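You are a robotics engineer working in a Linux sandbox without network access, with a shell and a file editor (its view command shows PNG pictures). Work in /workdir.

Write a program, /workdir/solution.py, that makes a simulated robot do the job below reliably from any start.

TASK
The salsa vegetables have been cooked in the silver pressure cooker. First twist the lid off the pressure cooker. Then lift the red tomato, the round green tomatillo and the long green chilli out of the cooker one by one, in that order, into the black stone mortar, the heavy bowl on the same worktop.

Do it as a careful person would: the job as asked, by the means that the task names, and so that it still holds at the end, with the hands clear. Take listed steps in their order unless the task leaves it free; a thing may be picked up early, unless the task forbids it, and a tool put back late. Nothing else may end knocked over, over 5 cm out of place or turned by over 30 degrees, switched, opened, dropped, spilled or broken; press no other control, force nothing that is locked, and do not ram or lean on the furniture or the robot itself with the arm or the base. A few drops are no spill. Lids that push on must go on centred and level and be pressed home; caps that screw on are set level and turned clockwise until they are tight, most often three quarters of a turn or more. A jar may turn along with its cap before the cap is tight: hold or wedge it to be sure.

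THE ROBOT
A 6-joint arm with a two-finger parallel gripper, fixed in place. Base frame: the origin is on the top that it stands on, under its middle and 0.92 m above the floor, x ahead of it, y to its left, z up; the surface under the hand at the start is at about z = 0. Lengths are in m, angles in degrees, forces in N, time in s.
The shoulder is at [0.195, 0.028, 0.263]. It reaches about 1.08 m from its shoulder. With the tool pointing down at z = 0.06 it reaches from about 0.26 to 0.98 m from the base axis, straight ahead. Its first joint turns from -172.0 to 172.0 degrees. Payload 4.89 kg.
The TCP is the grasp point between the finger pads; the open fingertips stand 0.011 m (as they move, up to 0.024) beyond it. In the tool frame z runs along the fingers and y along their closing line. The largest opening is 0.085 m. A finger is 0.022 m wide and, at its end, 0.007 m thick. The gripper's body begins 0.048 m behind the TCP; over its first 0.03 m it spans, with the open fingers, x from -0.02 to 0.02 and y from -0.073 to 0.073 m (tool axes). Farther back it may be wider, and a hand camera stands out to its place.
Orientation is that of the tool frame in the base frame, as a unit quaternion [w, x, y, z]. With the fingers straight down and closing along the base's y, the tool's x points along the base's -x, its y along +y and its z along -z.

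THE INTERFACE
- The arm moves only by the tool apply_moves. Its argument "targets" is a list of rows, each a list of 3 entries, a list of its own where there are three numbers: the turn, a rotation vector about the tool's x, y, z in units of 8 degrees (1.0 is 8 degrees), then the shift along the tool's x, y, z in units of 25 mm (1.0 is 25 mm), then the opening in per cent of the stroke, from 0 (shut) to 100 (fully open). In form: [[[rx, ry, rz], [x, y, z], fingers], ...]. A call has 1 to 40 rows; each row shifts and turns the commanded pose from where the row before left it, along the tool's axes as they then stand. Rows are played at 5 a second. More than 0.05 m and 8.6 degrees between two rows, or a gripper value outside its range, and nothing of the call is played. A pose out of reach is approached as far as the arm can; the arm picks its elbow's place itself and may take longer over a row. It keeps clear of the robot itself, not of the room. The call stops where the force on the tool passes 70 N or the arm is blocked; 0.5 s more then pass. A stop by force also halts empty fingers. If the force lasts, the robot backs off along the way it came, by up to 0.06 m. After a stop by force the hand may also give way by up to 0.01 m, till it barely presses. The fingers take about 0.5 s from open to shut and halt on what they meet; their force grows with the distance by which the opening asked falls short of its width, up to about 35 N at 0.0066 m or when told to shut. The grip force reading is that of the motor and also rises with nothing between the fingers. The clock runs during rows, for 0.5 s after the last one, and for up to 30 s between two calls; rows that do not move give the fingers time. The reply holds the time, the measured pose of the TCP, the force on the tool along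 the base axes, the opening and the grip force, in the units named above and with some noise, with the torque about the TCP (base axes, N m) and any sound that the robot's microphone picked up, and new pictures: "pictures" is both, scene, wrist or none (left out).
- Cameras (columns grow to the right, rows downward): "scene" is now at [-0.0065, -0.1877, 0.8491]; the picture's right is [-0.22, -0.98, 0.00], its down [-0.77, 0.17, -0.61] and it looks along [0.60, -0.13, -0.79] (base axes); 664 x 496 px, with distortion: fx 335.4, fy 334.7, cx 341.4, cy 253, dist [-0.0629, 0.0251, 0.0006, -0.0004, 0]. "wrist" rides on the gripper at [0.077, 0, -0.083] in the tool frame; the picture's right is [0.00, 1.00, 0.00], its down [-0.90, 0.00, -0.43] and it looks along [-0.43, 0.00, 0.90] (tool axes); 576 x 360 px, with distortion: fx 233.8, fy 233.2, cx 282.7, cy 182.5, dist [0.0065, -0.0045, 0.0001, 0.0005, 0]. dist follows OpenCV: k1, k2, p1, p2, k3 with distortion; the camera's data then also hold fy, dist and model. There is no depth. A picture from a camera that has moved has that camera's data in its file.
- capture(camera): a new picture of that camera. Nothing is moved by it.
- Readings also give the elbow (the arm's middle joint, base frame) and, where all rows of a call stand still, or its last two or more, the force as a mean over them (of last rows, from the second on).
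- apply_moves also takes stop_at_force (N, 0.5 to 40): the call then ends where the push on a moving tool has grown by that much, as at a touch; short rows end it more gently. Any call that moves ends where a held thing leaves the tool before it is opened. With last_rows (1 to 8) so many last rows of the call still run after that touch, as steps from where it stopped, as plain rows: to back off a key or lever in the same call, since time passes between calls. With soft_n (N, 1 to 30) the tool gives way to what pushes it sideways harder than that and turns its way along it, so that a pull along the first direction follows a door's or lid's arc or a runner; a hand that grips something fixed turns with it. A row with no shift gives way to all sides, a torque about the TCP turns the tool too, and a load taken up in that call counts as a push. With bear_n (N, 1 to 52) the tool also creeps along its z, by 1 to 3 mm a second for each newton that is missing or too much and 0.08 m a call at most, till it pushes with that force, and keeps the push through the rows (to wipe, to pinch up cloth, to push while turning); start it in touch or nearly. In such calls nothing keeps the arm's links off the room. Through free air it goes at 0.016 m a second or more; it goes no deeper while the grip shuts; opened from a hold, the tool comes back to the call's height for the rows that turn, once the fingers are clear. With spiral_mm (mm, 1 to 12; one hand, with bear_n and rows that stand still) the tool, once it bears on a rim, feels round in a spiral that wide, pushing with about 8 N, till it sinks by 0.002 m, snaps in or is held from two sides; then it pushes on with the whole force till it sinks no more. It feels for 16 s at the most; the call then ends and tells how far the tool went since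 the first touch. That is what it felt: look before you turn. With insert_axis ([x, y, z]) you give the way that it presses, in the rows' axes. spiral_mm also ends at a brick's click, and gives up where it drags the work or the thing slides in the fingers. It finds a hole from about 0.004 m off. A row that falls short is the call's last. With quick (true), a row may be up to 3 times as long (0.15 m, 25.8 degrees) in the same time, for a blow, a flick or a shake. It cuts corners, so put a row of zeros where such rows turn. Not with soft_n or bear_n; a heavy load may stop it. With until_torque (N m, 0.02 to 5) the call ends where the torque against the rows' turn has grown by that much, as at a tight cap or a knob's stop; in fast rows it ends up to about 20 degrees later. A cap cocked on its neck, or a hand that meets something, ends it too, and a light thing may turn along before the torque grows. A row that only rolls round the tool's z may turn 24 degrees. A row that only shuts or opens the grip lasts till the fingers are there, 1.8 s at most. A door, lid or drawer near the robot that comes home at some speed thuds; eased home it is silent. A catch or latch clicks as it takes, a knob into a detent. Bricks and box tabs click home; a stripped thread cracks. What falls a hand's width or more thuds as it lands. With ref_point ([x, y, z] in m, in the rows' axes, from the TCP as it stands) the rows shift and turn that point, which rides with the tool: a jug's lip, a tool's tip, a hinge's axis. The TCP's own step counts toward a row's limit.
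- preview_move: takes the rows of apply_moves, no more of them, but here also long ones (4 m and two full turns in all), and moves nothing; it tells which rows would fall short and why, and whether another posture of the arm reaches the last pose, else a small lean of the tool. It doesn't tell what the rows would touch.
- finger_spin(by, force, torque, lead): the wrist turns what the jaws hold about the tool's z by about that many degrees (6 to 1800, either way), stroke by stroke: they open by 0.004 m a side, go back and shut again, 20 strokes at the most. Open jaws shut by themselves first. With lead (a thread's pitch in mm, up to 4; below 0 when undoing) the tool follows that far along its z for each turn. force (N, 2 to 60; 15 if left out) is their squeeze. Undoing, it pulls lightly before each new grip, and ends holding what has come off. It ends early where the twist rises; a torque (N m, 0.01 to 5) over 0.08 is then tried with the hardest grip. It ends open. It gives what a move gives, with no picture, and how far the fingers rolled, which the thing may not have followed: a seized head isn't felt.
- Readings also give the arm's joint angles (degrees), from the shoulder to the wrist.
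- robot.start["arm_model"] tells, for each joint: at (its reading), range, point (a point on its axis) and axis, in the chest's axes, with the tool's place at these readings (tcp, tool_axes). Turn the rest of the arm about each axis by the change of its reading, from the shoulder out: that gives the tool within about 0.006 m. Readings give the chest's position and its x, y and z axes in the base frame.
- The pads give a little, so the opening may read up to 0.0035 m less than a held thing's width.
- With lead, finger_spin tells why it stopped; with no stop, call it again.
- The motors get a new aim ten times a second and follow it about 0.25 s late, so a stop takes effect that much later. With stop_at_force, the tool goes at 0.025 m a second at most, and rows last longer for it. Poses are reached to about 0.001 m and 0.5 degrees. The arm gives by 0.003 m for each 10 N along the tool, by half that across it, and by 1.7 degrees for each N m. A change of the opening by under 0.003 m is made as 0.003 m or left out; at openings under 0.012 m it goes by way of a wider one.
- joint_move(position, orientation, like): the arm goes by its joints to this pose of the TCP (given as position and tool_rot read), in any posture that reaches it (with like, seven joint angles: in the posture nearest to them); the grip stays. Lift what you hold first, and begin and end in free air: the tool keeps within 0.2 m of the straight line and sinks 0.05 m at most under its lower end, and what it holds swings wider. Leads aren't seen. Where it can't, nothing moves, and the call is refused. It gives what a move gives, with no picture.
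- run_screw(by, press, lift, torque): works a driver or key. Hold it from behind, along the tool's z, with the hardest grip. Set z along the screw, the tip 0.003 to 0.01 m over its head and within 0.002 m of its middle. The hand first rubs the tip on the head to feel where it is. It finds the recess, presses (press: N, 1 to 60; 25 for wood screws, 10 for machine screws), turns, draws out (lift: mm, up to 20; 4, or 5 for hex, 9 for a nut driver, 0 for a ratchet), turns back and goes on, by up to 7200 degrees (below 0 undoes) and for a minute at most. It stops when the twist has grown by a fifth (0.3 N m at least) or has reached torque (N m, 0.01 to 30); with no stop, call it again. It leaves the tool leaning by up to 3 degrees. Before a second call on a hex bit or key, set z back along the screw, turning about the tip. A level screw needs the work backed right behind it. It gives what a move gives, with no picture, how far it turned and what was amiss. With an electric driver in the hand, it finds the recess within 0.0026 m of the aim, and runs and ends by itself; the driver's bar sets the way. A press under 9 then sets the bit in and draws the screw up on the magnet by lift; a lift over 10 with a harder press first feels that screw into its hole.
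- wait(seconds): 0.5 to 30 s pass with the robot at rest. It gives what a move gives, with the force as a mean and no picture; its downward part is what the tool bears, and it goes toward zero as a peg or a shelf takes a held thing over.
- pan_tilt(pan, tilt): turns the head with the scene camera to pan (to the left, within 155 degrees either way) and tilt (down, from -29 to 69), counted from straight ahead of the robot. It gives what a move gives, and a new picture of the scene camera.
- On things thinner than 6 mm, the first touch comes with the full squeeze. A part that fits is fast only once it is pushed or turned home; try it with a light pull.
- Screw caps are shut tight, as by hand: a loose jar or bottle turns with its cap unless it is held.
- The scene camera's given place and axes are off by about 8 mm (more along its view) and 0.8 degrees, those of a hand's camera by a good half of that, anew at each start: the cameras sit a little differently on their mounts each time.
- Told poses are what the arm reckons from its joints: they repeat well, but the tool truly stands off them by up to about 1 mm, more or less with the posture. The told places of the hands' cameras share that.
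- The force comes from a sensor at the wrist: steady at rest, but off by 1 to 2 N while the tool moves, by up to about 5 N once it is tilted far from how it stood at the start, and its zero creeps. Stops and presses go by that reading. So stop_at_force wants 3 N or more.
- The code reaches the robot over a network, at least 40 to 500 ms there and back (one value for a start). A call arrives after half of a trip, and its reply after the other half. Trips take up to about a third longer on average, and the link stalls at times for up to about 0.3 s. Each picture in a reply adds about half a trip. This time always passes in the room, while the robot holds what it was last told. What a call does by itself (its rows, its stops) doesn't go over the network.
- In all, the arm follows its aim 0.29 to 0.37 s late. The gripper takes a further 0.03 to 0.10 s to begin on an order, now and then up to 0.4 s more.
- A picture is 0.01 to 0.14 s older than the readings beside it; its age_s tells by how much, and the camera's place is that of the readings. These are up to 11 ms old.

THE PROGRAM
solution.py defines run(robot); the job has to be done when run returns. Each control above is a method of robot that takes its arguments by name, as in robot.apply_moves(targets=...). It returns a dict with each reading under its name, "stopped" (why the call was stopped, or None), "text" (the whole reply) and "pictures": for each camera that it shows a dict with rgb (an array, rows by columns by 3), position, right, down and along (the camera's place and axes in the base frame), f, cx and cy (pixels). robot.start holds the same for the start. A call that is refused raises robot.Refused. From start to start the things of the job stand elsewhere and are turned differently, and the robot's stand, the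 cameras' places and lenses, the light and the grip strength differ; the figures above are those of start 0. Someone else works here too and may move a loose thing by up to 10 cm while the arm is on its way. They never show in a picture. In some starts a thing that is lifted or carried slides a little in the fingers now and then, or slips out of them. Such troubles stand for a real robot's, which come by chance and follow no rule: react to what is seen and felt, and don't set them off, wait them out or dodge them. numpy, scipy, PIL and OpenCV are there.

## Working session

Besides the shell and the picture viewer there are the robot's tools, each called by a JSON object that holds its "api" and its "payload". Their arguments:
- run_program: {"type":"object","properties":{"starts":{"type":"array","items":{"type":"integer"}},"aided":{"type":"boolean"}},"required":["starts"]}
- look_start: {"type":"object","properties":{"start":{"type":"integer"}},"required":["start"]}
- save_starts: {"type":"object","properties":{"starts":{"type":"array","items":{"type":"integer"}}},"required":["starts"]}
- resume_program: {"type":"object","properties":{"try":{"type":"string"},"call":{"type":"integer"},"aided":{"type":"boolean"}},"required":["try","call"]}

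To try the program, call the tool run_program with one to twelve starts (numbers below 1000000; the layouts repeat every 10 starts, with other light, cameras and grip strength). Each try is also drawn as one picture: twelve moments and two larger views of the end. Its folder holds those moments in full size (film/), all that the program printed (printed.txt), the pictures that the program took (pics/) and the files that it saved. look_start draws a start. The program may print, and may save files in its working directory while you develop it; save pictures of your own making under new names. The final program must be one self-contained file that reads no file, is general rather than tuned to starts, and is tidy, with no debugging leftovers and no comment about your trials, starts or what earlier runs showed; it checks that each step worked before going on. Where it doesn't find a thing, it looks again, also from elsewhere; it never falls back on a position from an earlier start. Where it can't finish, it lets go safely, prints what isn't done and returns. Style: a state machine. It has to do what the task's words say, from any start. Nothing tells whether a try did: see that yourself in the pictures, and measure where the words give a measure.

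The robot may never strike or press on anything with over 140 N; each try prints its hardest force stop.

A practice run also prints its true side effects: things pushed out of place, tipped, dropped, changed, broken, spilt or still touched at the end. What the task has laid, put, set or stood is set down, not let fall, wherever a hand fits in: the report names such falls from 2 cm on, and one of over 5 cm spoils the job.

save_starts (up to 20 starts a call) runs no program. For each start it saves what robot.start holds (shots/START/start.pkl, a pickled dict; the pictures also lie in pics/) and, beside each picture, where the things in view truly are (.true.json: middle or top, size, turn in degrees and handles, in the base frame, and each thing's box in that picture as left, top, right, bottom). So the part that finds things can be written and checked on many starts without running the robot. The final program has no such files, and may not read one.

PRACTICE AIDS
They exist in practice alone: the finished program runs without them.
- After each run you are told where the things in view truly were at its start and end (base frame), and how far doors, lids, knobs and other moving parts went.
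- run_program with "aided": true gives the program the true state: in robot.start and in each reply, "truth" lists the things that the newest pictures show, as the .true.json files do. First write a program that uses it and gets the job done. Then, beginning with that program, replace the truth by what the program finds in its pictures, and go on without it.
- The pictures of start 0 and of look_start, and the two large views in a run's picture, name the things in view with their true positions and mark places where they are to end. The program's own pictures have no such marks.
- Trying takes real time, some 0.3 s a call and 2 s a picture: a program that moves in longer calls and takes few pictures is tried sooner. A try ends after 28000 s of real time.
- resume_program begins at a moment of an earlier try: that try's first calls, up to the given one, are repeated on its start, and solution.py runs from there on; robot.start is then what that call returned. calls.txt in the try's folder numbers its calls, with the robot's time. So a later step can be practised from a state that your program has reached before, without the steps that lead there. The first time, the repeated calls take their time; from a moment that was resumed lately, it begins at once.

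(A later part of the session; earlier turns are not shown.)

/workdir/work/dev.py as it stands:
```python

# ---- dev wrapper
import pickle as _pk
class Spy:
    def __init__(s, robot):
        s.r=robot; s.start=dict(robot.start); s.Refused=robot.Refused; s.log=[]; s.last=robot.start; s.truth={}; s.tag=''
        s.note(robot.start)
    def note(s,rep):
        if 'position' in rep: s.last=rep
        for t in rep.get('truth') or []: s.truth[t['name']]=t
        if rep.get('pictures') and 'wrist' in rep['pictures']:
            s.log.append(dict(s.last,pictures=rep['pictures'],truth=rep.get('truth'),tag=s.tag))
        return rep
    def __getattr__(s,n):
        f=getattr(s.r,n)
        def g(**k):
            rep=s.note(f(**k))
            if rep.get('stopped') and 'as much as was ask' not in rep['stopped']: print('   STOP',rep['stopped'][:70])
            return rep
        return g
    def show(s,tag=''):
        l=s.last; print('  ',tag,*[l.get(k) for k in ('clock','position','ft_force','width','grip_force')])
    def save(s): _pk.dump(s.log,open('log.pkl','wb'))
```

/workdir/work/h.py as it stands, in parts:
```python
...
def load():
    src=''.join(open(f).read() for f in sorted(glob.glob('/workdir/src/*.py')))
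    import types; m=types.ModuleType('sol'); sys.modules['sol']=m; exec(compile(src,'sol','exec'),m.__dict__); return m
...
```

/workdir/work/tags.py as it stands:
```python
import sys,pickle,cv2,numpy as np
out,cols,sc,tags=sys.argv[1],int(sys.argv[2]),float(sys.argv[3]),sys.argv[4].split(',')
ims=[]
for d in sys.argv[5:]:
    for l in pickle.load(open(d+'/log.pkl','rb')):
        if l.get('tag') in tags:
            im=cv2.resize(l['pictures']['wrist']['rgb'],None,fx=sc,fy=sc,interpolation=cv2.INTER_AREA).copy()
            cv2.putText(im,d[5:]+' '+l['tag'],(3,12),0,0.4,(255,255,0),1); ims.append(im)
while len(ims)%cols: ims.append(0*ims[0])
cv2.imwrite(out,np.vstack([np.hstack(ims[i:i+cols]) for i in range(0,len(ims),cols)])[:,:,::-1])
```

```bash
cd /workdir; grep -v "^> withdraw" runs/025_start4/printed.txt | head -60 | cut -c1-170; grep -c Setback runs/025_*/printed.txt | tr '\n' ' '; grep -h "gap" runs/025_start5/printed.txt runs/025_start9/printed.txt; python - <<'EOF'
import pickle
for l in pickle.load(open('/workdir/runs/025_start9/log.pkl','rb')):
    if l['tag'] in('deliver','fetch','check_mortar'):
        print(l['tag'],l['position'],l['width'],[t for t in l['truth'] if 'plum' in t['name']])
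EOF
python work/tags.py work/g2.png 4 0.7 fetch,deliver runs/025_start9; python - <<'EOF'
import pickle,cv2,numpy as np
L=[l for l in pickle.load(open('/workdir/runs/025_start15/log.pkl','rb')) if l['tag']=='deliver'][:8]
L4=[l for l in pickle.load(open('/workdir/runs/025_start4/log.pkl','rb')) if l['tag']=='fetch'][:4]
g=cv2.imread('/workdir/work/g2.png')
ims=[cv2.resize(l['pictures']['wrist']['rgb'],None,fx=.7,fy=.7,interpolation=cv2.INTER_AREA)[:,:,::-1] for l in L+L4]
cv2.imwrite('/workdir/work/g2.png',np.vstack([g]+[np.hstack(ims[i:i+4]) for i in (0,4,8)]))
EOF
```

```text
> survey 0.0
> inspect_cooker 16.3
   cooker [ 0.5179 -0.4032  0.    ] lid -45.0 pot -45.0 gap 0.0
> pinch_handles 21.6
   feel False 30.7 [0.6154, -0.5025, 0.1453] [-0.9, 0.0, -1.5] 0.072 0.0
> inspect_cooker 44.4
   cooker [ 0.5206 -0.3976  0.    ] lid -28.0 pot -49.2 gap 21.2
> twist_lid 46.4
   feel False 53.0 [0.5197, -0.3968, 0.1992] [-0.5, -0.3, 0.1] 0.0853 0.1
   feel True 55.5 [0.5197, -0.397, 0.1891] [-0.3, -0.2, 0.5] 0.0853 0.5
> inspect_cooker 65.5
   cooker [ 0.5204 -0.3977  0.    ] lid -3.4 pot -49.2 gap 45.8
> find_lid_room 70.8
   room [([0.649, -0.161, 0.0], -3), ([0.553, -0.125, 0.0], -3), ([0.709, -0.209, 0.0], -3)]
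> inspect_cooker 75.2
   cooker [ 0.5204 -0.3976  0.    ] lid -3.6 pot -49.2 gap 45.6
> lift_lid 79.0
   feel False 84.8 [0.5205, -0.3975, 0.207] [0.1, -0.6, -0.2] 0.0553 0.0
> lay_lid_down 91.6
   STOP stopped in row 8: the held thing left the tool; the commanded pose is 
Setback in 'lay_lid_down': the load slipped out of the fingers.
> inspect_cooker 98.3
   cooker [ 0.5205 -0.3975  0.    ] lid -3.6 pot -49.2 gap 45.6
> fetch 102.1
    plan_grasp ('tomato', [0.4914, -0.3652, 0.029], 45, [0.4914, -0.3652, 0.029], [[7.0, 7.0, -0.0], 135.0], 0.085, 0.0069)
   feel True 115.8 [0.4915, -0.365, 0.1621] [0.1, -0.3, -1.1] 0.0853 0.0
Setback in 'fetch': the hand met something on its way down to the tomato.
> check_mortar 118.3
> fetch 132.2
    plan_grasp ('tomato', [0.4913, -0.3649, 0.029], 45, [0.4913, -0.3649, 0.029], [[9.0, 5.0, -0.0], 135.0], 0.085, 0.0084)
   feel True 151.8 [0.4906, -0.3655, 0.1559] [0.1, -0.2, -0.6] 0.0853 0.2
Setback in 'fetch': the hand met something on its way down to the tomato.
> check_mortar 154.3
> fetch 168.2
    plan_grasp ('tomato', [0.4913, -0.3653, 0.029], 45, [0.4913, -0.3653, 0.029], [[7.0, 7.0, -0.0], 135.0], 0.085, 0.007)
   feel True 187.7 [0.492, -0.3658, 0.1588] [0.1, 0.1, -1.0] 0.0853 0.0
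Setback in 'fetch': the hand met something on its way down to the tomato.
> check_mortar 190.2
> fetch 204.1
    plan_grasp ('tomato', [0.4914, -0.3652, 0.029], -135, [0.4914, -0.3652, 0.029], [[9.0, 5.0, -0.0], 135.0], 0.085, 0.0087)
   feel True 223.1 [0.4907, -0.3666, 0.1384] [0.3, -0.7, -0.9] 0.0853 0.1
Setback in 'fetch': the hand met something on its way down to the tomato.
> check_mortar 225.9
> fetch 239.8
    plan_grasp ('tomato', [0.4913, -0.3649, 0.029], -135, [0.4913, -0.3649, 0.029], [[9.0, 5.0, -0.0], 135.0], 0.085, 0.0079)
   feel True 260.4 [0.4909, -0.3657, 0.1305] [0.2, -0.2, -0.9] 0.0853 0.0
Setback in 'fetch': the hand met something on its way down to the tomato.
> check_mortar 263.4
> fetch 275.9
    plan_grasp ('tomato', [0.4917, -0.3652, 0.029], -135, [0.4917, -0.3652, 0.029], [[9.0, 5.0, -0.0], 134.0], 0.085, 0.0082)
   feel False 298.5 [0.4904, -0.3654, 0.0418] [0.1, -0.5, -0.5] 0.0853 0.0
   feel False 300.6 [0.4904, -0.3657, 0.029] [0.4, -0.1, -0.8] 0.0853 0.0
   grip True 305.2 [0.4905, -0.3658, 0.0307] [-0.2, -0.3, 2.0] 0.068 7.1
> deliver 307.1
   STOP stopped in row 33: the held thing left the tool; the commanded pose is
    plan_set_down ([-0.018, 0.006, 0.072], -20, [])
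   feel False 326.7 [0.8112, 0.1587, 0.1224] [-0.2, -0.2, -1.0] 0.0668 4.3
   feel True 332.9 [0.8118, 0.1589, 0.0744] [0.1, 0.2, -0.2] 0.0673 3.9
> check_mortar 336.9
> fetch 341.6
runs/025_start10/printed.txt:0 runs/025_start11/printed.txt:0 runs/025_start12/printed.txt:0 runs/025_start13/printed.txt:0 runs/025_start14/printed.txt:0 runs/025_start15/printed.txt:13 runs/025_start4/printed.txt:6 runs/025_start5/printed.txt:0 runs/025_start6/printed.txt:0 runs/025_start7/printed.txt:0 runs/025_start8/printed.txt:0 runs/025_start9/printed.txt:0    cooker [ 0.4469 -0.4031  0.    ] lid -45.0 pot -45.0 gap 0.0
   cooker [ 0.445  -0.4072  0.    ] lid -24.0 pot -43.2 gap 19.2
   cooker [ 0.4457 -0.4072  0.    ] lid 2.0 pot -43.2 gap 45.2
   cooker [ 0.4454 -0.4072  0.    ] lid 1.8 pot -43.2 gap 45.0
   cooker [ 0.4456 -0.4053  0.    ] lid 1.8 pot -43.2 gap 45.0
   cooker [ 0.4827 -0.4385  0.    ] lid -45.0 pot -45.0 gap 0.0
   cooker [ 0.4847 -0.4356  0.    ] lid -27.4 pot -48.4 gap 21.0
   cooker [ 0.4839 -0.4354  0.    ] lid -4.8 pot -48.2 gap 43.4
   cooker [ 0.4833 -0.4355  0.    ] lid -5.0 pot -48.2 gap 43.2
   cooker [ 0.4844 -0.4342  0.    ] lid -5.0 pot -48.2 gap 43.2
fetch [0.5269, -0.4724, 0.3528] 0.0853 [{'name': 'plum tomato', 'centre': [0.452, -0.401, 0.029], 'size': [0.072, 0.048, 0.046], 'yaw': 42.0, 'tilt': 0, 'foot_top_z': [0.006, 0.052]}]
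deliver [0.8113, 0.1075, 0.2615] 0.0592 [{'name': 'plum tomato', 'centre': [0.815, 0.108, 0.261], 'size': [0.072, 0.048, 0.046], 'yaw': -88.0, 'tilt': 10, 'foot_top_z': [0.232, 0.289]}]
check_mortar [0.8339, 0.1128, 0.3577] 0.0853 [{'name': 'plum tomato', 'centre': [0.778, 0.103, 0.067], 'size': [0.072, 0.048, 0.046], 'yaw': -77.0, 'tilt': 0, 'foot_top_z': [0.044, 0.09]}]
fetch [0.5273, -0.4736, 0.354] 0.0853 []
deliver [0.8107, 0.109, 0.258] 0.04 [{'name': 'plum tomato', 'centre': [0.778, 0.103, 0.067], 'size': [0.072, 0.048, 0.046], 'yaw': -77.0, 'tilt': 0, 'foot_top_z': [0.044, 0.09]}]
check_mortar [0.8333, 0.1126, 0.3581] 0.0853 [{'name': 'plum tomato', 'centre': [0.778, 0.103, 0.067], 'size': [0.072, 0.048, 0.046], 'yaw': -77.0, 'tilt': 0, 'foot_top_z': [0.044, 0.09]}]
fetch [0.5284, -0.4731, 0.3531] 0.0853 []
deliver [0.8095, 0.1113, 0.2593] 0.0225 [{'name': 'plum tomato', 'centre': [0.778, 0.103, 0.067], 'size': [0.072, 0.048, 0.046], 'yaw': -77.0, 'tilt': 0, 'foot_top_z': [0.044, 0.09]}]
check_mortar [0.8326, 0.1115, 0.3577] 0.0853 [{'name': 'plum tomato', 'centre': [0.777, 0.102, 0.067], 'size': [0.072, 0.048, 0.046], 'yaw': -76.0, 'tilt': 0, 'foot_top_z': [0.044, 0.09]}]
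```

View /workdir/work/g2.png

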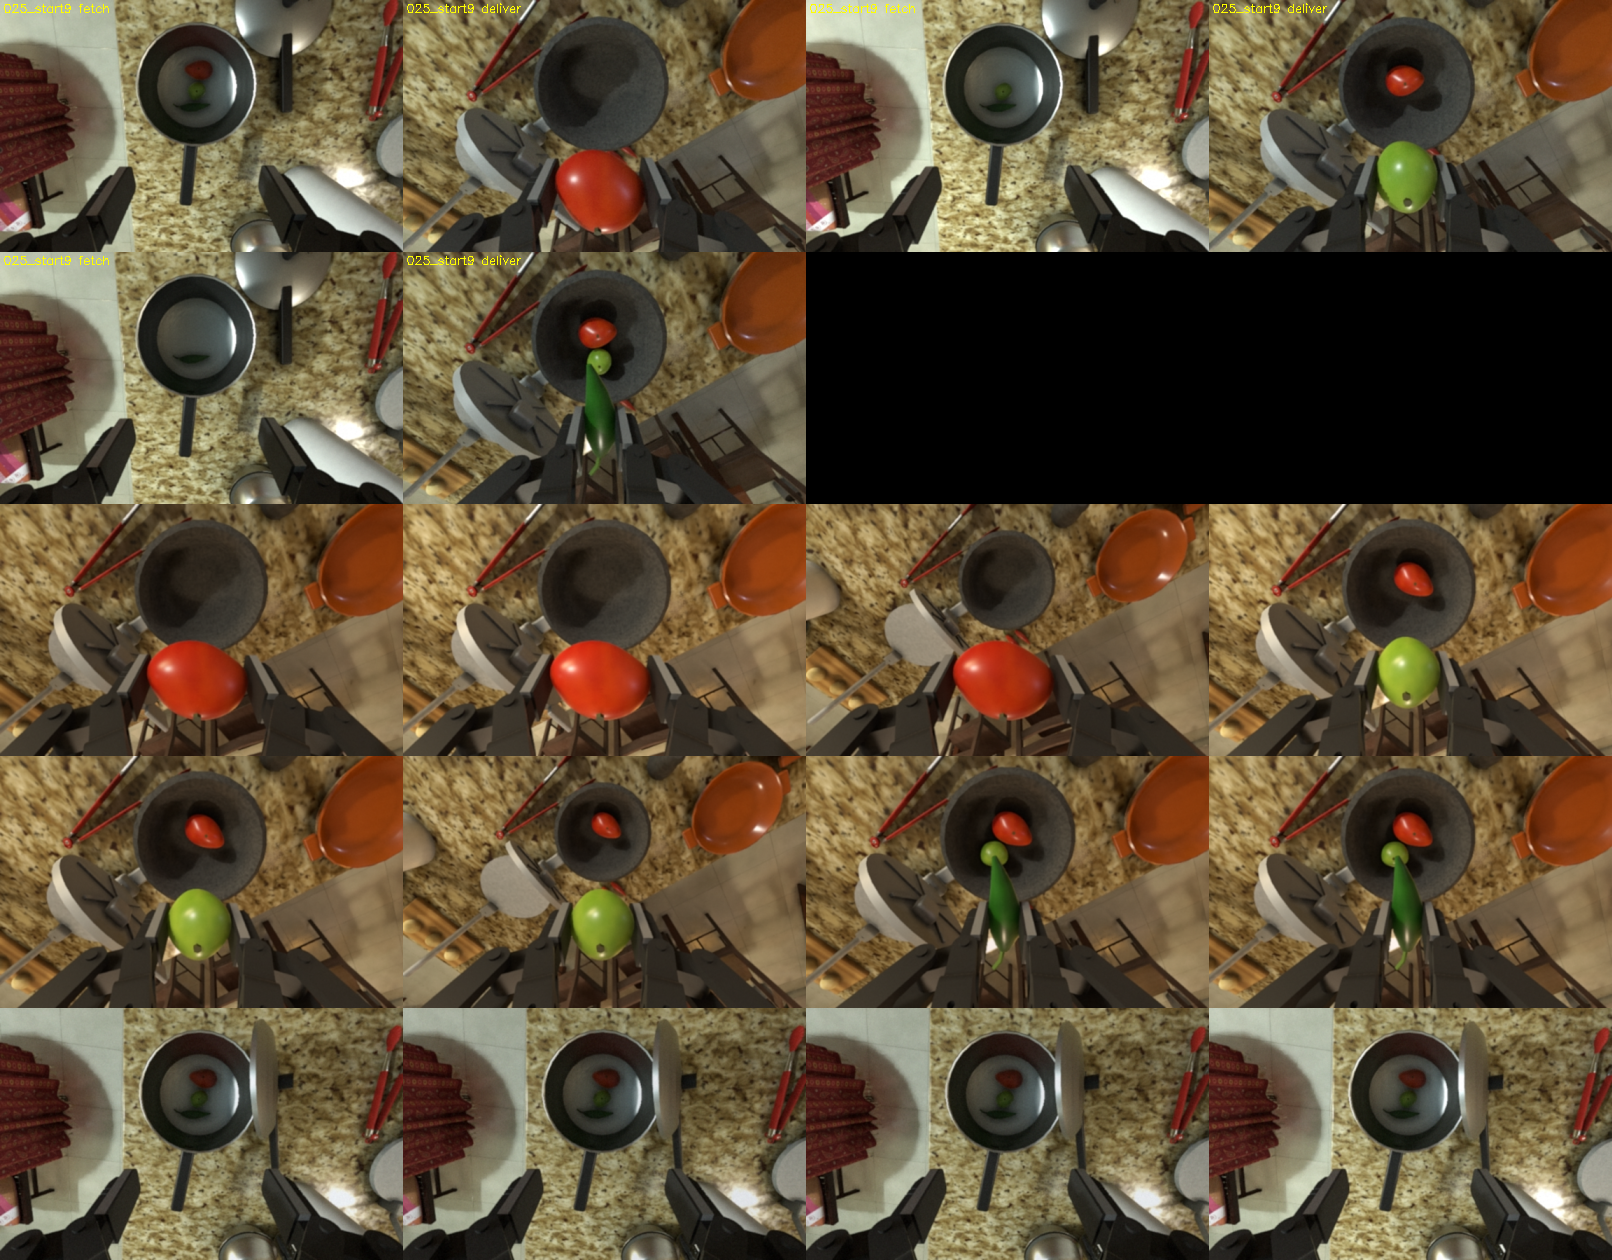

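```bash
cd /workdir && cat mk.sh && wc -l src/*.py && cat src/00_head.py src/10_arm.py
```

```text
#!/bin/sh
cd /workdir
if [ "$1" = final ]; then cat src/*.py > solution.py; else cat src/*.py work/dev.py work/trace.py > solution.py; fi
python -m py_compile solution.py && rm -rf __pycache__
  204 src/00_head.py
  151 src/10_arm.py
  135 src/20_eye.py
  179 src/30_find.py
  144 src/40_plan.py
  366 src/50_job.py
 1179 total
"""Twist the lid off the pressure cooker and move the three vegetables into the mortar.

The hand camera is calibrated on the worktop's grain and then measures everything. The lid
sits tighter on the pot than the pot on the worktop, so the fingers first work the lid's
handle against the pot's handle, then bear on the lid's middle and turn it the rest of the way.
Lengths are in metres, angles in degrees and forces in newtons, all in the robot's base frame,
whose z = 0 is the worktop.
"""
from collections import Counter
from dataclasses import dataclass
from itertools import combinations

import cv2
import numpy as np
from scipy import ndimage
from scipy.optimize import least_squares
from scipy.spatial.transform import Rotation

UP = np.array([0.0, 0.0, 1.0])

# The cooker. A wall is a list of (radius, height) up a vessel's inside, from floor to rim.
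POT_WALL = ((0.100, 0.006), (0.100, 0.150))
POT_RADIUS, POT_FLOOR, POT_RIM = 0.105, POT_WALL[0][1], POT_WALL[-1][1]
LID_RADIUS, LID_EDGE, KNOB_TOP, KNOB_WIDTH = 0.111, 0.160, 0.206, 0.028
HANDLE_WIDTH, HANDLE_THICKNESS, HANDLE_END = 0.028, 0.018, 0.25
LID_HANDLE_Z, POT_HANDLE_Z = 0.168, 0.128
LID_WEIGHT = 6.0

# Opening it: where the handles are pinched and how far the hand then leans, the TCP's height
# with spread fingers on the dome, the hand's yaw from the lid's handle that keeps the fingers
# off the valve, and the angle between the handles at which the bayonet lets go.
PINCH_RADIUS, PINCH_ROLLS = 0.14, range(22, 53, 2)
ON_DOME_Z, CLEAR_OF_VALVE = 0.188, 30.0
RELEASE_GAP = 36.0

# The mortar.
MORTAR_WALL = ((0.050, 0.044), (0.068, 0.064), (0.078, 0.100))
MORTAR_RADIUS, MORTAR_FLOOR, MORTAR_RIM = 0.100, MORTAR_WALL[0][1], MORTAR_WALL[-1][1]

# The hand: its widest opening, a grip that spares soft food, and its camera's place in it.
STROKE, GENTLE_GRIP = 0.085, 7.0
CAMERA_AT = np.array([0.077, 0.0, -0.083])

# Heights of the camera for close and wide views, and of the TCP when empty and when loaded.
CLOSE_VIEW, WIDE_VIEW = 0.45, 0.57
TRAVEL_Z, CARRY_Z = 0.33, 0.26


@dataclass(frozen=True)
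class Kind:
    """A vegetable's size and the range of its hue (0 is pure green, 120 pure red)."""
    name: str
    length: float
    width: float
    height: float
    hues: tuple


VEGETABLES = (Kind("tomato", 0.072, 0.048, 0.046, (92, 130)),
              Kind("tomatillo", 0.046, 0.046, 0.040, (24, 56)),
              Kind("chilli", 0.078, 0.024, 0.025, (-25, 24)))


class Setback(Exception):
    """A step did not go as planned; the hand withdraws and looks again."""


class CannotFinish(Exception):
    """There is no safe way to go on."""


# ---------------------------------------------------------------- geometry

def wrap(angle):
    return (angle + 180.0) % 360.0 - 180.0


def heading(angle):
    """Level unit vector(s) at this angle from the base's x."""
    a = np.radians(angle)
    return np.stack([np.cos(a), np.sin(a), np.zeros_like(a)], axis=-1)


def bearing(vector):
    return float(np.degrees(np.arctan2(vector[1], vector[0])))


def level(point, z=0.0):
    return np.array([point[0], point[1], z])


def apart(points, centre):
    """Distance(s) as seen from above."""
    return np.linalg.norm(points[..., :2] - centre[:2], axis=-1)


def turn(rotvec):
    return Rotation.from_rotvec(rotvec, degrees=True).as_matrix()


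def hand_down(yaw, pitch=0.0, roll=0.0):
    """Fingers down with the camera behind them as seen along `yaw`.

    `pitch` leans the wrist forwards along `yaw` and `roll` leans it to the left.
    """
    upright = turn(yaw * UP) @ np.diag([-1.0, 1.0, -1.0])
    return upright @ turn([0.0, pitch, 0.0]) @ turn([roll, 0.0, 0.0])


def lean_and_yaw(rot):
    """Split an orientation into a lean (rotation vector) and the yaw of an upright hand."""
    axis = np.cross(-UP, rot[:, 2])
    angle = np.degrees(np.arctan2(np.linalg.norm(axis), -rot[2, 2]))
    lean = axis / max(np.linalg.norm(axis), 1e-9) * angle
    return lean, bearing(-(turn(-lean) @ rot)[:, 0])


def corners(lower, upper):
    """The eight corners of a solid between two rectangles, each (x0, x1, y0, y1, z)."""
    return np.array([[x, y, z] for x0, x1, y0, y1, z in (lower, upper)
                     for x in (x0, x1) for y in (y0, y1)])


def box(x0, x1, half_y, z0, z1):
    return corners((x0, x1, -half_y, half_y, z0), (x0, x1, -half_y, half_y, z1))


def fingertip_reach(opening):
    """How far the fingertips stand beyond the TCP: the linkage swings them on an arc."""
    return 0.024 - 0.057 * (0.9954 - np.sqrt(1.0 - (opening / 0.114 - 0.096) ** 2))


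def finger_parts(opening):
    """Both fingers with their linkage and the palm, as convex parts in the tool frame."""
    half, tip = opening / 2, fingertip_reach(opening)
    elbow_z = np.interp(opening, [0.0, STROKE], [-0.062, -0.090])
    finger = [
        corners((-0.011, 0.011, half, half + 0.007, tip),
                (-0.011, 0.011, half, half + 0.008, tip - 0.007)),
        corners((-0.011, 0.011, half, half + 0.0135, tip - 0.007),
                (-0.011, 0.011, half, half + 0.0135, tip - 0.038)),
        corners((-0.015, 0.015, half, half + 0.015, tip - 0.038),
                (-0.015, 0.015, half, half + 0.032, tip - 0.045)),
        corners((-0.009, 0.009, half + 0.018, half + 0.032, tip - 0.045),
                (-0.009, 0.009, 0.055, 0.071, elbow_z)),
        corners((-0.018, 0.018, half, half + 0.014, tip - 0.042),
                (-0.020, 0.020, 0.006, 0.020, -0.085)),
    ]
    palm = corners((-0.012, 0.012, -0.020, 0.020, -0.048), (-0.020, 0.020, -0.044, 0.044, -0.090))
    return finger + [part * [1, -1, 1] for part in finger] + [palm]


def hand_points(opening):
    """Points along the edges of the whole hand, with its body and camera, in the tool frame."""
    parts = finger_parts(opening) + [box(0.0, 0.099, 0.014, -0.082, -0.120),
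                                     box(-0.055, 0.0, 0.020, -0.087, -0.124),
                                     box(-0.030, 0.030, 0.035, -0.090, -0.160)]
    edges = [(i, i | bit) for i in range(8) for bit in (1, 2, 4) if not i & bit]
    points = [np.linspace(part[i], part[j], 4) for part in parts for i, j in edges]
    return np.unique(np.vstack(points).round(4), axis=0)


# An obstacle is a function that gives the distance of points from it, below zero inside it.

def vessel(centre, wall):
    """A round vessel as met from within."""
    def gap(points):
        r, z = apart(points, centre), points[..., 2]
        sides = [((r0 - r) * (z1 - z0) + (z - z0) * (r1 - r0)) / np.hypot(r1 - r0, z1 - z0)
                 for (r0, z0), (r1, z1) in zip(wall, wall[1:])]
        return np.maximum(np.min(sides, axis=0), z - wall[-1][1])
    return gap


def drum(centre, radius, top):
    return lambda points: np.maximum(apart(points, centre) - radius, points[..., 2] - top)


def rod(middle, angle, length, radius):
    """A level bar with round ends."""
    def gap(points):
        offset, half = points - middle, max(length / 2 - radius, 0.0)
        along = np.clip(offset @ heading(angle), -half, half)
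        return np.linalg.norm(offset - along[..., None] * heading(angle), axis=-1) - radius
    return gap


def clearance(points, obstacles):
    """The least distance of each set of points from any obstacle."""
    return np.min([gap(points).min(axis=-1) for gap in obstacles], axis=0)


@dataclass
class Piece:
    """A vegetable as it lies: its middle and the direction of its length."""
    kind: Kind
    centre: np.ndarray
    angle: float

    @property
    def obstacle(self):
        return rod(self.centre, self.angle, self.kind.length, self.kind.width / 2)


# ---------------------------------------------------------------- the arm

class Kinematics:
    """Joint angles for a pose, from the robot's own description of its arm."""

    def __init__(self, start):
        model = start["arm_model"]
        chest, axes = np.array(start["chest position"]), np.array(start["chest axes"]).T
        self.used = [i for i, axis in enumerate(model["axis"]) if np.linalg.norm(axis) > 0.5]
        self.home = np.array(model["at"])[self.used]
        self.range = np.array(model["range"])[self.used]
        self.points = np.array(model["point"])[self.used] @ axes.T + chest
        self.axes = np.array(model["axis"])[self.used] @ axes.T
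        self.tcp = axes @ model["tcp"] + chest
        self.tool = axes @ np.array(model["tool_axes"]).T

    def forward(self, joints):
        rot, shift, lines = np.eye(3), np.zeros(3), []
        steps = turn(self.axes * (joints - self.home)[:, None])
        for point, axis, step in zip(self.points, self.axes, steps):
            lines.append((rot @ point + shift, rot @ axis))
            rot, shift = rot @ step, shift + rot @ (point - step @ point)
        tcp = rot @ self.tcp + shift
        points, axes = np.array(lines).transpose(1, 0, 2)
        return tcp, rot @ self.tool, np.hstack([np.cross(axes, tcp - points), axes]).T

    def solve(self, position, rot):
        """Joint angles in the arm's starting posture, or None if a joint would near its end."""
        joints = self.home.copy()
        joints[0] += wrap(bearing(position - self.points[0]) - bearing(self.tcp - self.points[0]))
        joints[-1] += wrap(joints[0] - self.home[0]
                           - lean_and_yaw(rot)[1] + lean_and_yaw(self.tool)[1])
        for _ in range(40):
            tcp, tool, jacobian = self.forward(joints)
            error = np.r_[position - tcp, Rotation.from_matrix(rot @ tool.T).as_rotvec()]
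            if np.abs(error).max() < 3e-4:
                joints[-1] = wrap(joints[-1])
                margin = np.array([5, 5, 12, 5, 5, 3])
                inside = (joints > self.range[:, 0] + margin) & (joints < self.range[:, 1] - margin)
                return joints if inside.all() else None
            step = np.linalg.solve(jacobian.T @ jacobian + 1e-5 * np.eye(6), jacobian.T @ error)
            joints += np.degrees(step) / max(1.0, np.abs(step).max() / 0.3)
        return None


class Arm:
    """Absolute moves on top of the robot's relative rows."""

    def __init__(self, robot):
        self.robot = robot
        self.kinematics = Kinematics(robot.start)
        self.reading = robot.start
        self.aim = self.position, self.rot
        self.grip = 100.0

    @property
    def position(self):
        return np.array(self.reading["position"], float)

    @property
    def rot(self):
        w, x, y, z = self.reading["tool_rot"]
        return Rotation.from_quat([x, y, z, w]).as_matrix()

    @property
    def force(self):
        return np.array(self.reading["ft_force"], float)

    @property
    def width(self):
        return float(self.reading["width"])

    @property
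    def squeeze(self):
        return float(self.reading["grip_force"])

    def reaches(self, position, rot):
        return self.kinematics.solve(position, rot) is not None

    def follow(self, poses, pressing=False, **options):
        """Play poses as rows. Returns why the robot stopped early, or None.

        The rows count from the commanded pose, which is kept in `aim`. It is taken from the
        readings again wherever the two part, unless the hand is knowingly pressing on something.
        """
        for first in range(0, len(poses), 40):
            rows, (position, rot) = [], self.aim
            for goal, goal_rot in poses[first:first + 40]:
                spin = Rotation.from_matrix(rot.T @ goal_rot).as_rotvec(degrees=True)
                rows.append([(spin / 8.0).tolist(), (rot.T @ (goal - position) / 0.025).tolist(),
                             self.grip])
                position, rot = goal, goal_rot
            self.reading = self.robot.apply_moves(targets=rows, **options)
            stopped = self.reading["stopped"]
            askew = np.degrees(Rotation.from_matrix(rot.T @ self.rot).magnitude())
            astray = np.linalg.norm(position - self.position) > 0.002 or askew > 1.0
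            if stopped or (astray and not pressing):
                position, rot = self.position, self.rot
            self.aim = position, rot
            if stopped:
                return stopped
        return None

    def line(self, goal, goal_rot=None, step=0.03, spin=7.5):
        """Poses along a straight line, turning the way round that the last joint allows."""
        position, rot = self.aim
        goal = np.array(goal, float)
        goal_rot = rot if goal_rot is None else goal_rot
        (lean, yaw), (goal_lean, goal_yaw) = lean_and_yaw(rot), lean_and_yaw(goal_rot)
        swing = wrap(goal_yaw - yaw)
        joints = self.kinematics.solve(goal, goal_rot) if abs(swing) > 3.0 else None
        if joints is not None:
            change = joints - np.array(self.reading["joint angles"])[self.kinematics.used]
            swing += 360.0 * round((change[0] - change[-1] - swing) / 360.0)
        count = int(np.ceil(max(np.linalg.norm(goal - position) / step, 1.0,
                                (abs(swing) + np.linalg.norm(goal_lean - lean)) / spin)))
        return [(position + (goal - position) * k,
                 turn(lean + (goal_lean - lean) * k) @ hand_down(yaw + swing * k))
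                for k in np.arange(1, count + 1) / count]

    def move(self, goal, goal_rot=None, step=0.03, spin=7.5):
        """Go through free air and check the arrival."""
        goal_rot = self.aim[1] if goal_rot is None else goal_rot
        for _ in range(3):
            poses = self.line(goal, goal_rot, step, spin)
            stopped = self.follow(poses + poses[-1:])
            if stopped and "left the tool" not in stopped:
                raise Setback("the hand was stopped on its way")
            if not stopped and np.linalg.norm(self.aim[0] - goal) < 1e-6:
                return
        if np.linalg.norm(self.position - goal) > 0.005:
            raise Setback("the hand did not get where it was sent")

    def feel(self, goal, force, step=0.003):
        """Go slowly towards `goal`; True if something was touched on the way."""
        return self.follow(self.line(goal, step=step), stop_at_force=force) is not None

    def rise(self, z, step=0.03):
        if self.aim[0][2] < z - 0.002:
            self.move(level(self.aim[0], z), step=step)

    def set_fingers(self, opening, rows=2, pressing=False):
        self.grip = float(np.clip(100.0 * opening / STROKE, 0.0, 100.0))
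        self.follow([self.aim] * rows, pressing=pressing)

    def rest(self):
        """The force on the tool, as a mean while it stands still."""
        self.reading = self.robot.wait(seconds=0.5)
        return self.force
```

```bash
cd /workdir && cat src/20_eye.py src/30_find.py
```

```text
# ---------------------------------------------------------------- the hand camera

class Picture:
    """One picture of the hand camera, seen through the calibrated mount."""

    def __init__(self, data, arm, mount):
        self.rgb = np.ascontiguousarray(data["rgb"])
        self.told_at = np.array(data["position"], float)
        self.told_axes = np.array([data["right"], data["down"], data["along"]], float).T
        self.matrix = np.array([[data["f"], 0.0, data["cx"]],
                                [0.0, data.get("fy", data["f"]), data["cy"]], [0.0, 0.0, 1.0]])
        self.dist = np.array(data.get("dist", np.zeros(5)), float)
        self.hand = [arm.position + part @ arm.rot.T
                     for part in finger_parts(min(arm.width, STROKE))]
        self.colour = np.log(cv2.GaussianBlur(self.rgb.astype(np.float32), (0, 0), 0.7) + 6.0)
        self.grey = self.colour.mean(axis=2)
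        self.set_mount(mount)

    def camera(self, mount):
        return (self.told_at + self.told_axes @ mount[:3],
                self.told_axes @ Rotation.from_rotvec(mount[3:]).as_matrix())

    def set_mount(self, mount):
        self.at, self.axes = self.camera(mount)
        self.clear = np.ones(self.grey.shape, np.float32)
        for part in self.hand:
            self.hide(part)

    def hide(self, solid, margin=3):
        """From now on, disregard what a convex solid covers and so many pixels round it."""
        outline = cv2.convexHull(self.project(solid).round().astype(np.int32))
        cv2.fillConvexPoly(self.clear, outline, 0.0)
        cv2.polylines(self.clear, [outline], True, 0.0, 2 * margin)

    def project(self, points):
        local = (points - self.at) @ self.axes
        depth = np.maximum(local[..., 2], 1e-3)
        x, y = np.clip(local[..., 0] / depth, -2, 2), np.clip(local[..., 1] / depth, -2, 2)
        k1, k2, p1, p2, k3 = self.dist
        r2 = x * x + y * y
        scale = 1.0 + r2 * (k1 + r2 * (k2 + r2 * k3))
        bent = np.stack([x * scale + 2 * p1 * x * y + p2 * (r2 + 2 * x * x),
                         y * scale + 2 * p2 * x * y + p1 * (r2 + 2 * y * y)], axis=-1)
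        return bent * self.matrix.diagonal()[:2] + self.matrix[:2, 2]

    def rays(self, pixels):
        """Directions in the camera's own axes."""
        flat = cv2.undistortPoints(np.asarray(pixels, float).reshape(-1, 1, 2),
                                   self.matrix, self.dist).reshape(-1, 2)
        return np.c_[flat, np.ones(len(flat))]

    def sample(self, image, points):
        """The image's values at a 2-D array of points in space; NaN where they are not seen."""
        pixels = self.project(points).astype(np.float32)
        values = cv2.remap(image, pixels, None, cv2.INTER_LINEAR)
        values[cv2.remap(self.clear, pixels, None, cv2.INTER_LINEAR) < 0.99] = np.nan
        return values

    def ring_colour(self, centre, z, inner, outer):
        """The median logarithms of red, green and blue over a level ring."""
        spokes = heading(np.arange(0.0, 360.0, 6.0))[:, None]
        points = centre + z * UP + spokes * np.linspace(inner, outer, 8)[:, None]
        values = self.sample(self.colour, points).reshape(-1, 3)
        values = values[np.isfinite(values[:, 0])]
        return np.median(values, axis=0) if len(values) > 60 else np.full(3, np.nan)


def hit_level(origin, directions, z):
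    return origin + directions * ((z - origin[2]) / directions[..., 2])[..., None]


def calibrate(pictures):
    """The camera's true mount, from the worktop's grain as seen in several pictures.

    Returns a shift and a rotation vector in one array, or None with too few matches.
    """
    sift = cv2.SIFT_create(2000, contrastThreshold=0.015, enable_precise_upscale=True)
    features = []
    for picture in pictures:
        keys, descriptors = sift.detectAndCompute(cv2.cvtColor(picture.rgb, cv2.COLOR_RGB2GRAY),
                                                  picture.clear.astype(np.uint8))
        if len(keys) > 50:
            features.append((picture, picture.rays([k.pt for k in keys]), descriptors))

    def misfit(mount, first, rays, second, other_rays):
        (at, axes), (other_at, other_axes) = first.camera(mount), second.camera(mount)
        local = (hit_level(at, rays @ axes.T, 0.0) - other_at) @ other_axes
        return (local[:, :2] / local[:, 2:] - other_rays[:, :2]) * second.matrix[0, 0]

    pairs = []
    for (first, rays, marks), (second, other_rays, other_marks) in combinations(features, 2):
        found = cv2.BFMatcher().knnMatch(marks, other_marks, k=2)
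        match = np.array([(a.queryIdx, a.trainIdx) for a, b in found
                          if a.distance < 0.8 * b.distance], int).reshape(-1, 2)
        a, b = rays[match[:, 0]], other_rays[match[:, 1]]
        near = np.linalg.norm(misfit(np.zeros(6), first, a, second, b), axis=1) < 30.0
        if near.sum() >= 30:
            flat = cv2.findHomography(a[near, :2], b[near, :2], cv2.RANSAC, 0.004)[1].ravel() > 0
            if flat.sum() >= 30:
                pairs.append((first, a[near][flat], second, b[near][flat]))
    if len(pairs) < 3:
        return None
    expected = np.array([0.02] * 3 + [0.03] * 3)
    fit = least_squares(
        lambda m: np.concatenate([misfit(m, *pair).ravel() for pair in pairs] + [m / expected]),
        np.zeros(6), loss="soft_l1", f_scale=0.5, x_scale=0.01)
    return fit.x if np.median(np.abs(fit.fun)) < 0.6 else None


class Eye:
    """Carries the hand camera to its viewpoints."""

    def __init__(self, robot, arm):
        self.robot, self.arm = robot, arm
        self.mount = np.zeros(6)

    def picture(self):
        data = self.robot.capture(camera="wrist")["pictures"]["wrist"]
        return Picture(data, self.arm, self.mount)

    def look(self, target, height, yaw):
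        """A picture with `target` clear of the fingers: from above it, or as near as it reaches."""
        self.arm.rise(TRAVEL_Z)
        self.arm.grip = 100.0
        for back in np.arange(0.0, 0.31, 0.03):
            pitch = 12.0 - np.degrees(np.arctan2(back, height - 0.1))
            for facing, away in ((yaw, yaw), (bearing(target), bearing(target))):
                rot = hand_down(facing, pitch)
                position = level(target, height) - back * heading(away) - rot @ CAMERA_AT
                if self.arm.reaches(position, rot):
                    self.arm.move(position, rot)
                    return self.picture()
        raise Setback("a viewpoint is out of reach")


# ---------------------------------------------------------------- finding things

class Grid:
    """A square of level sample points; axis 0 runs along x and axis 1 along y."""

    def __init__(self, centre, half, step):
        self.step = step
        ticks = np.arange(-round(half / step), round(half / step) + 1) * step
        self.flat = np.stack(np.meshgrid(centre[0] + ticks, centre[1] + ticks, [0.0],
                                         indexing="ij"), axis=-1)[:, :, 0]

    def at(self, z):
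        return self.flat + z * UP

    def read(self, values, points):
        """The values at the grid points nearest to `points`; zero off the grid."""
        index = np.moveaxis((points - self.flat[0, 0])[..., :2] / self.step, -1, 0)
        return ndimage.map_coordinates(values, index, order=0)


def mean_seen(values, axis=None, least=1):
    """The mean without the NaNs; NaN where fewer than `least` values are left."""
    count = np.isfinite(values).sum(axis=axis)
    return np.where(count >= least, np.nansum(values, axis=axis) / np.maximum(count, 1), np.nan)


def hue_and_depth(colour):
    """The hue and the depth of colours given as logarithms of red, green and blue."""
    red, green, blue = np.moveaxis(colour, -1, 0)
    warm, leafy = (red - blue) * np.sqrt(0.75), green - (red + blue) / 2
    return np.degrees(np.arctan2(warm, leafy)), np.hypot(warm, leafy)


def circle_score(picture, grid, radius, z):
    """For each grid point, how well the edges round it follow a level circle (at most 1).

    Edges along the circle count for it and edges across it against, so that grain cancels out.
    """
    cells_per_pixel = (picture.at[2] - z) / picture.matrix[0, 0] / grid.step
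    along_x, along_y = np.gradient(picture.sample(picture.colour, grid.at(z)), axis=(0, 1))
    edges = np.nan_to_num(((along_x + 1j * along_y) ** 2).sum(axis=2)) * cells_per_pixel ** 2
    edges /= np.abs(edges) + 0.05 ** 2
    size = int((radius + 0.007) / grid.step) + 1
    x, y = np.mgrid[-size:size + 1, -size:size + 1] * grid.step
    ring = np.exp(-0.5 * ((np.hypot(x, y) - radius) / 0.002) ** 2)
    ring = ring / ring.sum() * np.exp(2j * np.arctan2(y, x))
    return sum(cv2.filter2D(part(edges), -1, part(ring), borderType=cv2.BORDER_CONSTANT)
               for part in (np.real, np.imag))


def find_circle(picture, radius, z, least, looks_right):
    """The centre of the clearest level circle in the picture that `looks_right`, or None."""
    coarse = Grid(picture.at, 0.55, 0.0025)
    score = circle_score(picture, coarse, radius, z)
    peaks = (score == ndimage.maximum_filter(score, 25)) & (score > least)
    for guess in coarse.flat[peaks][np.argsort(-score[peaks])]:
        if looks_right(guess):
            fine = Grid(guess, radius + 0.015, 0.001)
            near = apart(fine.flat, guess) < 0.006
            return fine.flat[near][np.argmax(circle_score(picture, fine, radius, z)[near])]
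    return None


def find_lid(picture):
    """The lid where it sits on the pot: a colourless disc with a dark knob in its middle."""
    def looks_right(centre):
        knob = picture.ring_colour(centre, KNOB_TOP - 0.008, 0.0, 0.009)
        dome = picture.ring_colour(centre, LID_EDGE + 0.015, 0.035, 0.090)
        return dome.mean() - knob.mean() > 0.45 and hue_and_depth(dome)[1] < 0.3
    return find_circle(picture, LID_RADIUS, LID_EDGE, 0.3, looks_right)


def find_open_pot(picture):
    """The thin rim of the open pot, round a mostly colourless inside."""
    def looks_right(centre):
        return hue_and_depth(picture.ring_colour(centre, POT_RIM, 0.03, 0.09))[1] < 0.5
    return find_circle(picture, POT_RADIUS - 0.0025, POT_RIM, 0.45, looks_right)


def find_cooker(picture):
    pot = find_open_pot(picture)
    return find_lid(picture) if pot is None else pot


def stone_colour(picture, mortar):
    return picture.ring_colour(mortar, MORTAR_RIM, 0.070, 0.096)


def find_mortar(picture):
    """A colourless disc that is darker than the worktop round it and is not the open pot."""
    pot = find_open_pot(picture)

    def looks_right(centre):
        stone = stone_colour(picture, centre)
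        around = picture.ring_colour(centre, MORTAR_RIM, 0.115, 0.170)
        return (around.mean() - stone.mean() > 0.2 and hue_and_depth(stone)[1] < 0.3
                and (pot is None or apart(centre, pot) > 0.15))
    return find_circle(picture, MORTAR_RADIUS, MORTAR_RIM - 0.005, 0.35, looks_right)


def find_handle(picture, centre, z, angles, first, last):
    """The angle and the contrast of the darkest bar that points away from `centre`."""
    def strip(offsets):
        points = (centre + z * UP
                  + heading(angles)[:, None, None] * np.arange(first, last, 0.003)[:, None, None]
                  + heading(angles + 90.0)[:, None, None] * offsets[:, None])
        values = picture.sample(picture.grey, points.reshape(len(angles), -1, 3))
        return mean_seen(values, axis=1, least=values.shape[1] // 6)

    beside = HANDLE_WIDTH / 2 + np.array([0.002, 0.004, 0.006, 0.008])
    contrast = np.nan_to_num(strip(np.r_[-beside, beside])
                             - strip(np.linspace(-0.45, 0.45, 11) * HANDLE_WIDTH))
    return float(angles[np.argmax(contrast)]), float(contrast.max())


def find_handles(picture, centre):
    """The directions of the lid's handle and of the pot's, which may be hidden under it."""
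    rough, contrast = find_handle(picture, centre, LID_HANDLE_Z, np.arange(-180.0, 180.0),
                                  0.068, LID_RADIUS - 0.004)
    if contrast < 0.4:
        raise Setback("the lid's handle is not to be seen")
    lid, _ = find_handle(picture, centre, LID_HANDLE_Z, rough + np.arange(-4.0, 4.0, 0.2),
                         0.068, HANDLE_END - 0.01)
    bar = box(0.06, HANDLE_END, HANDLE_WIDTH / 2, -HANDLE_THICKNESS / 2, HANDLE_THICKNESS / 2)
    picture.hide(centre + LID_HANDLE_Z * UP + bar @ turn(lid * UP).T, margin=1)
    pot, contrast = find_handle(picture, centre, POT_HANDLE_Z, lid - np.arange(0.0, 80.0, 0.2),
                                0.14, HANDLE_END - 0.01)
    return lid, pot if contrast > 0.5 else lid


def find_pieces(picture, white, centre, radius, floor):
    """The vegetables on a round patch at the height `floor`, as a dict by their kind."""
    grid = Grid(centre, radius, 0.001 if radius < 0.15 else 0.002)
    pieces = {}
    for kind in VEGETABLES:
        points = grid.at(floor + kind.height / 2)
        hue, depth = hue_and_depth(np.nan_to_num(picture.sample(picture.colour, points) - white))
        mask = ((hue > kind.hues[0]) & (hue < kind.hues[1]) & (depth > 0.25)
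                & (apart(hit_level(picture.at, points - picture.at, floor), centre) < radius))
        mask = ndimage.binary_fill_holes(mask)
        brush = cv2.getStructuringElement(cv2.MORPH_ELLIPSE,
                                          (int(0.2 * kind.width / grid.step) * 2 + 1,) * 2)
        labels, count = ndimage.label(ndimage.binary_opening(mask, brush))
        least_misfit = 0.45
        for label in range(1, count + 1):
            blob = points[labels == label]
            spread, axes = np.linalg.eigh(np.cov(blob[:, :2].T))
            misfit = np.abs(np.log(4.0 * np.sqrt(spread) / [kind.width, kind.length])).max()
            if misfit < least_misfit:
                least_misfit, angle, middle = misfit, bearing(axes[:, 1]), blob.mean(axis=0)
                along = (blob - middle) @ heading(angle)
                middle += (along.min() + along.max()) / 2 * heading(angle)
                pieces[kind] = Piece(kind, middle, angle)
    return pieces


def bare_worktop(grid, picture, others):
    """Where `picture` shows the worktop's colour, and the same grain as one of the `others`."""
    def smooth(values, size):
        return ndimage.gaussian_filter(values, size / grid.step)

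    def grain(source):
        grey = source.sample(source.grey, grid.flat)
        seen = np.isfinite(grey)
        grey = np.where(seen, grey, mean_seen(grey))
        return (smooth(grey, 0.003) - smooth(grey, 0.010)) * seen

    own = grain(picture)
    alike = np.zeros(own.shape, bool)
    for other in map(grain, others):
        energy = (smooth(own * own, 0.012) + 2e-4) * (smooth(other * other, 0.012) + 2e-4)
        alike |= smooth(own * other, 0.012) > 0.55 * np.sqrt(energy)
    if not alike.any():
        return alike
    colour = picture.sample(picture.colour, grid.flat)
    tint = hue_and_depth(colour - np.nanmedian(colour[alike], axis=0))[1]
    return alike & (smooth(np.nan_to_num(tint, nan=1.0), 0.004) < 0.35)
```

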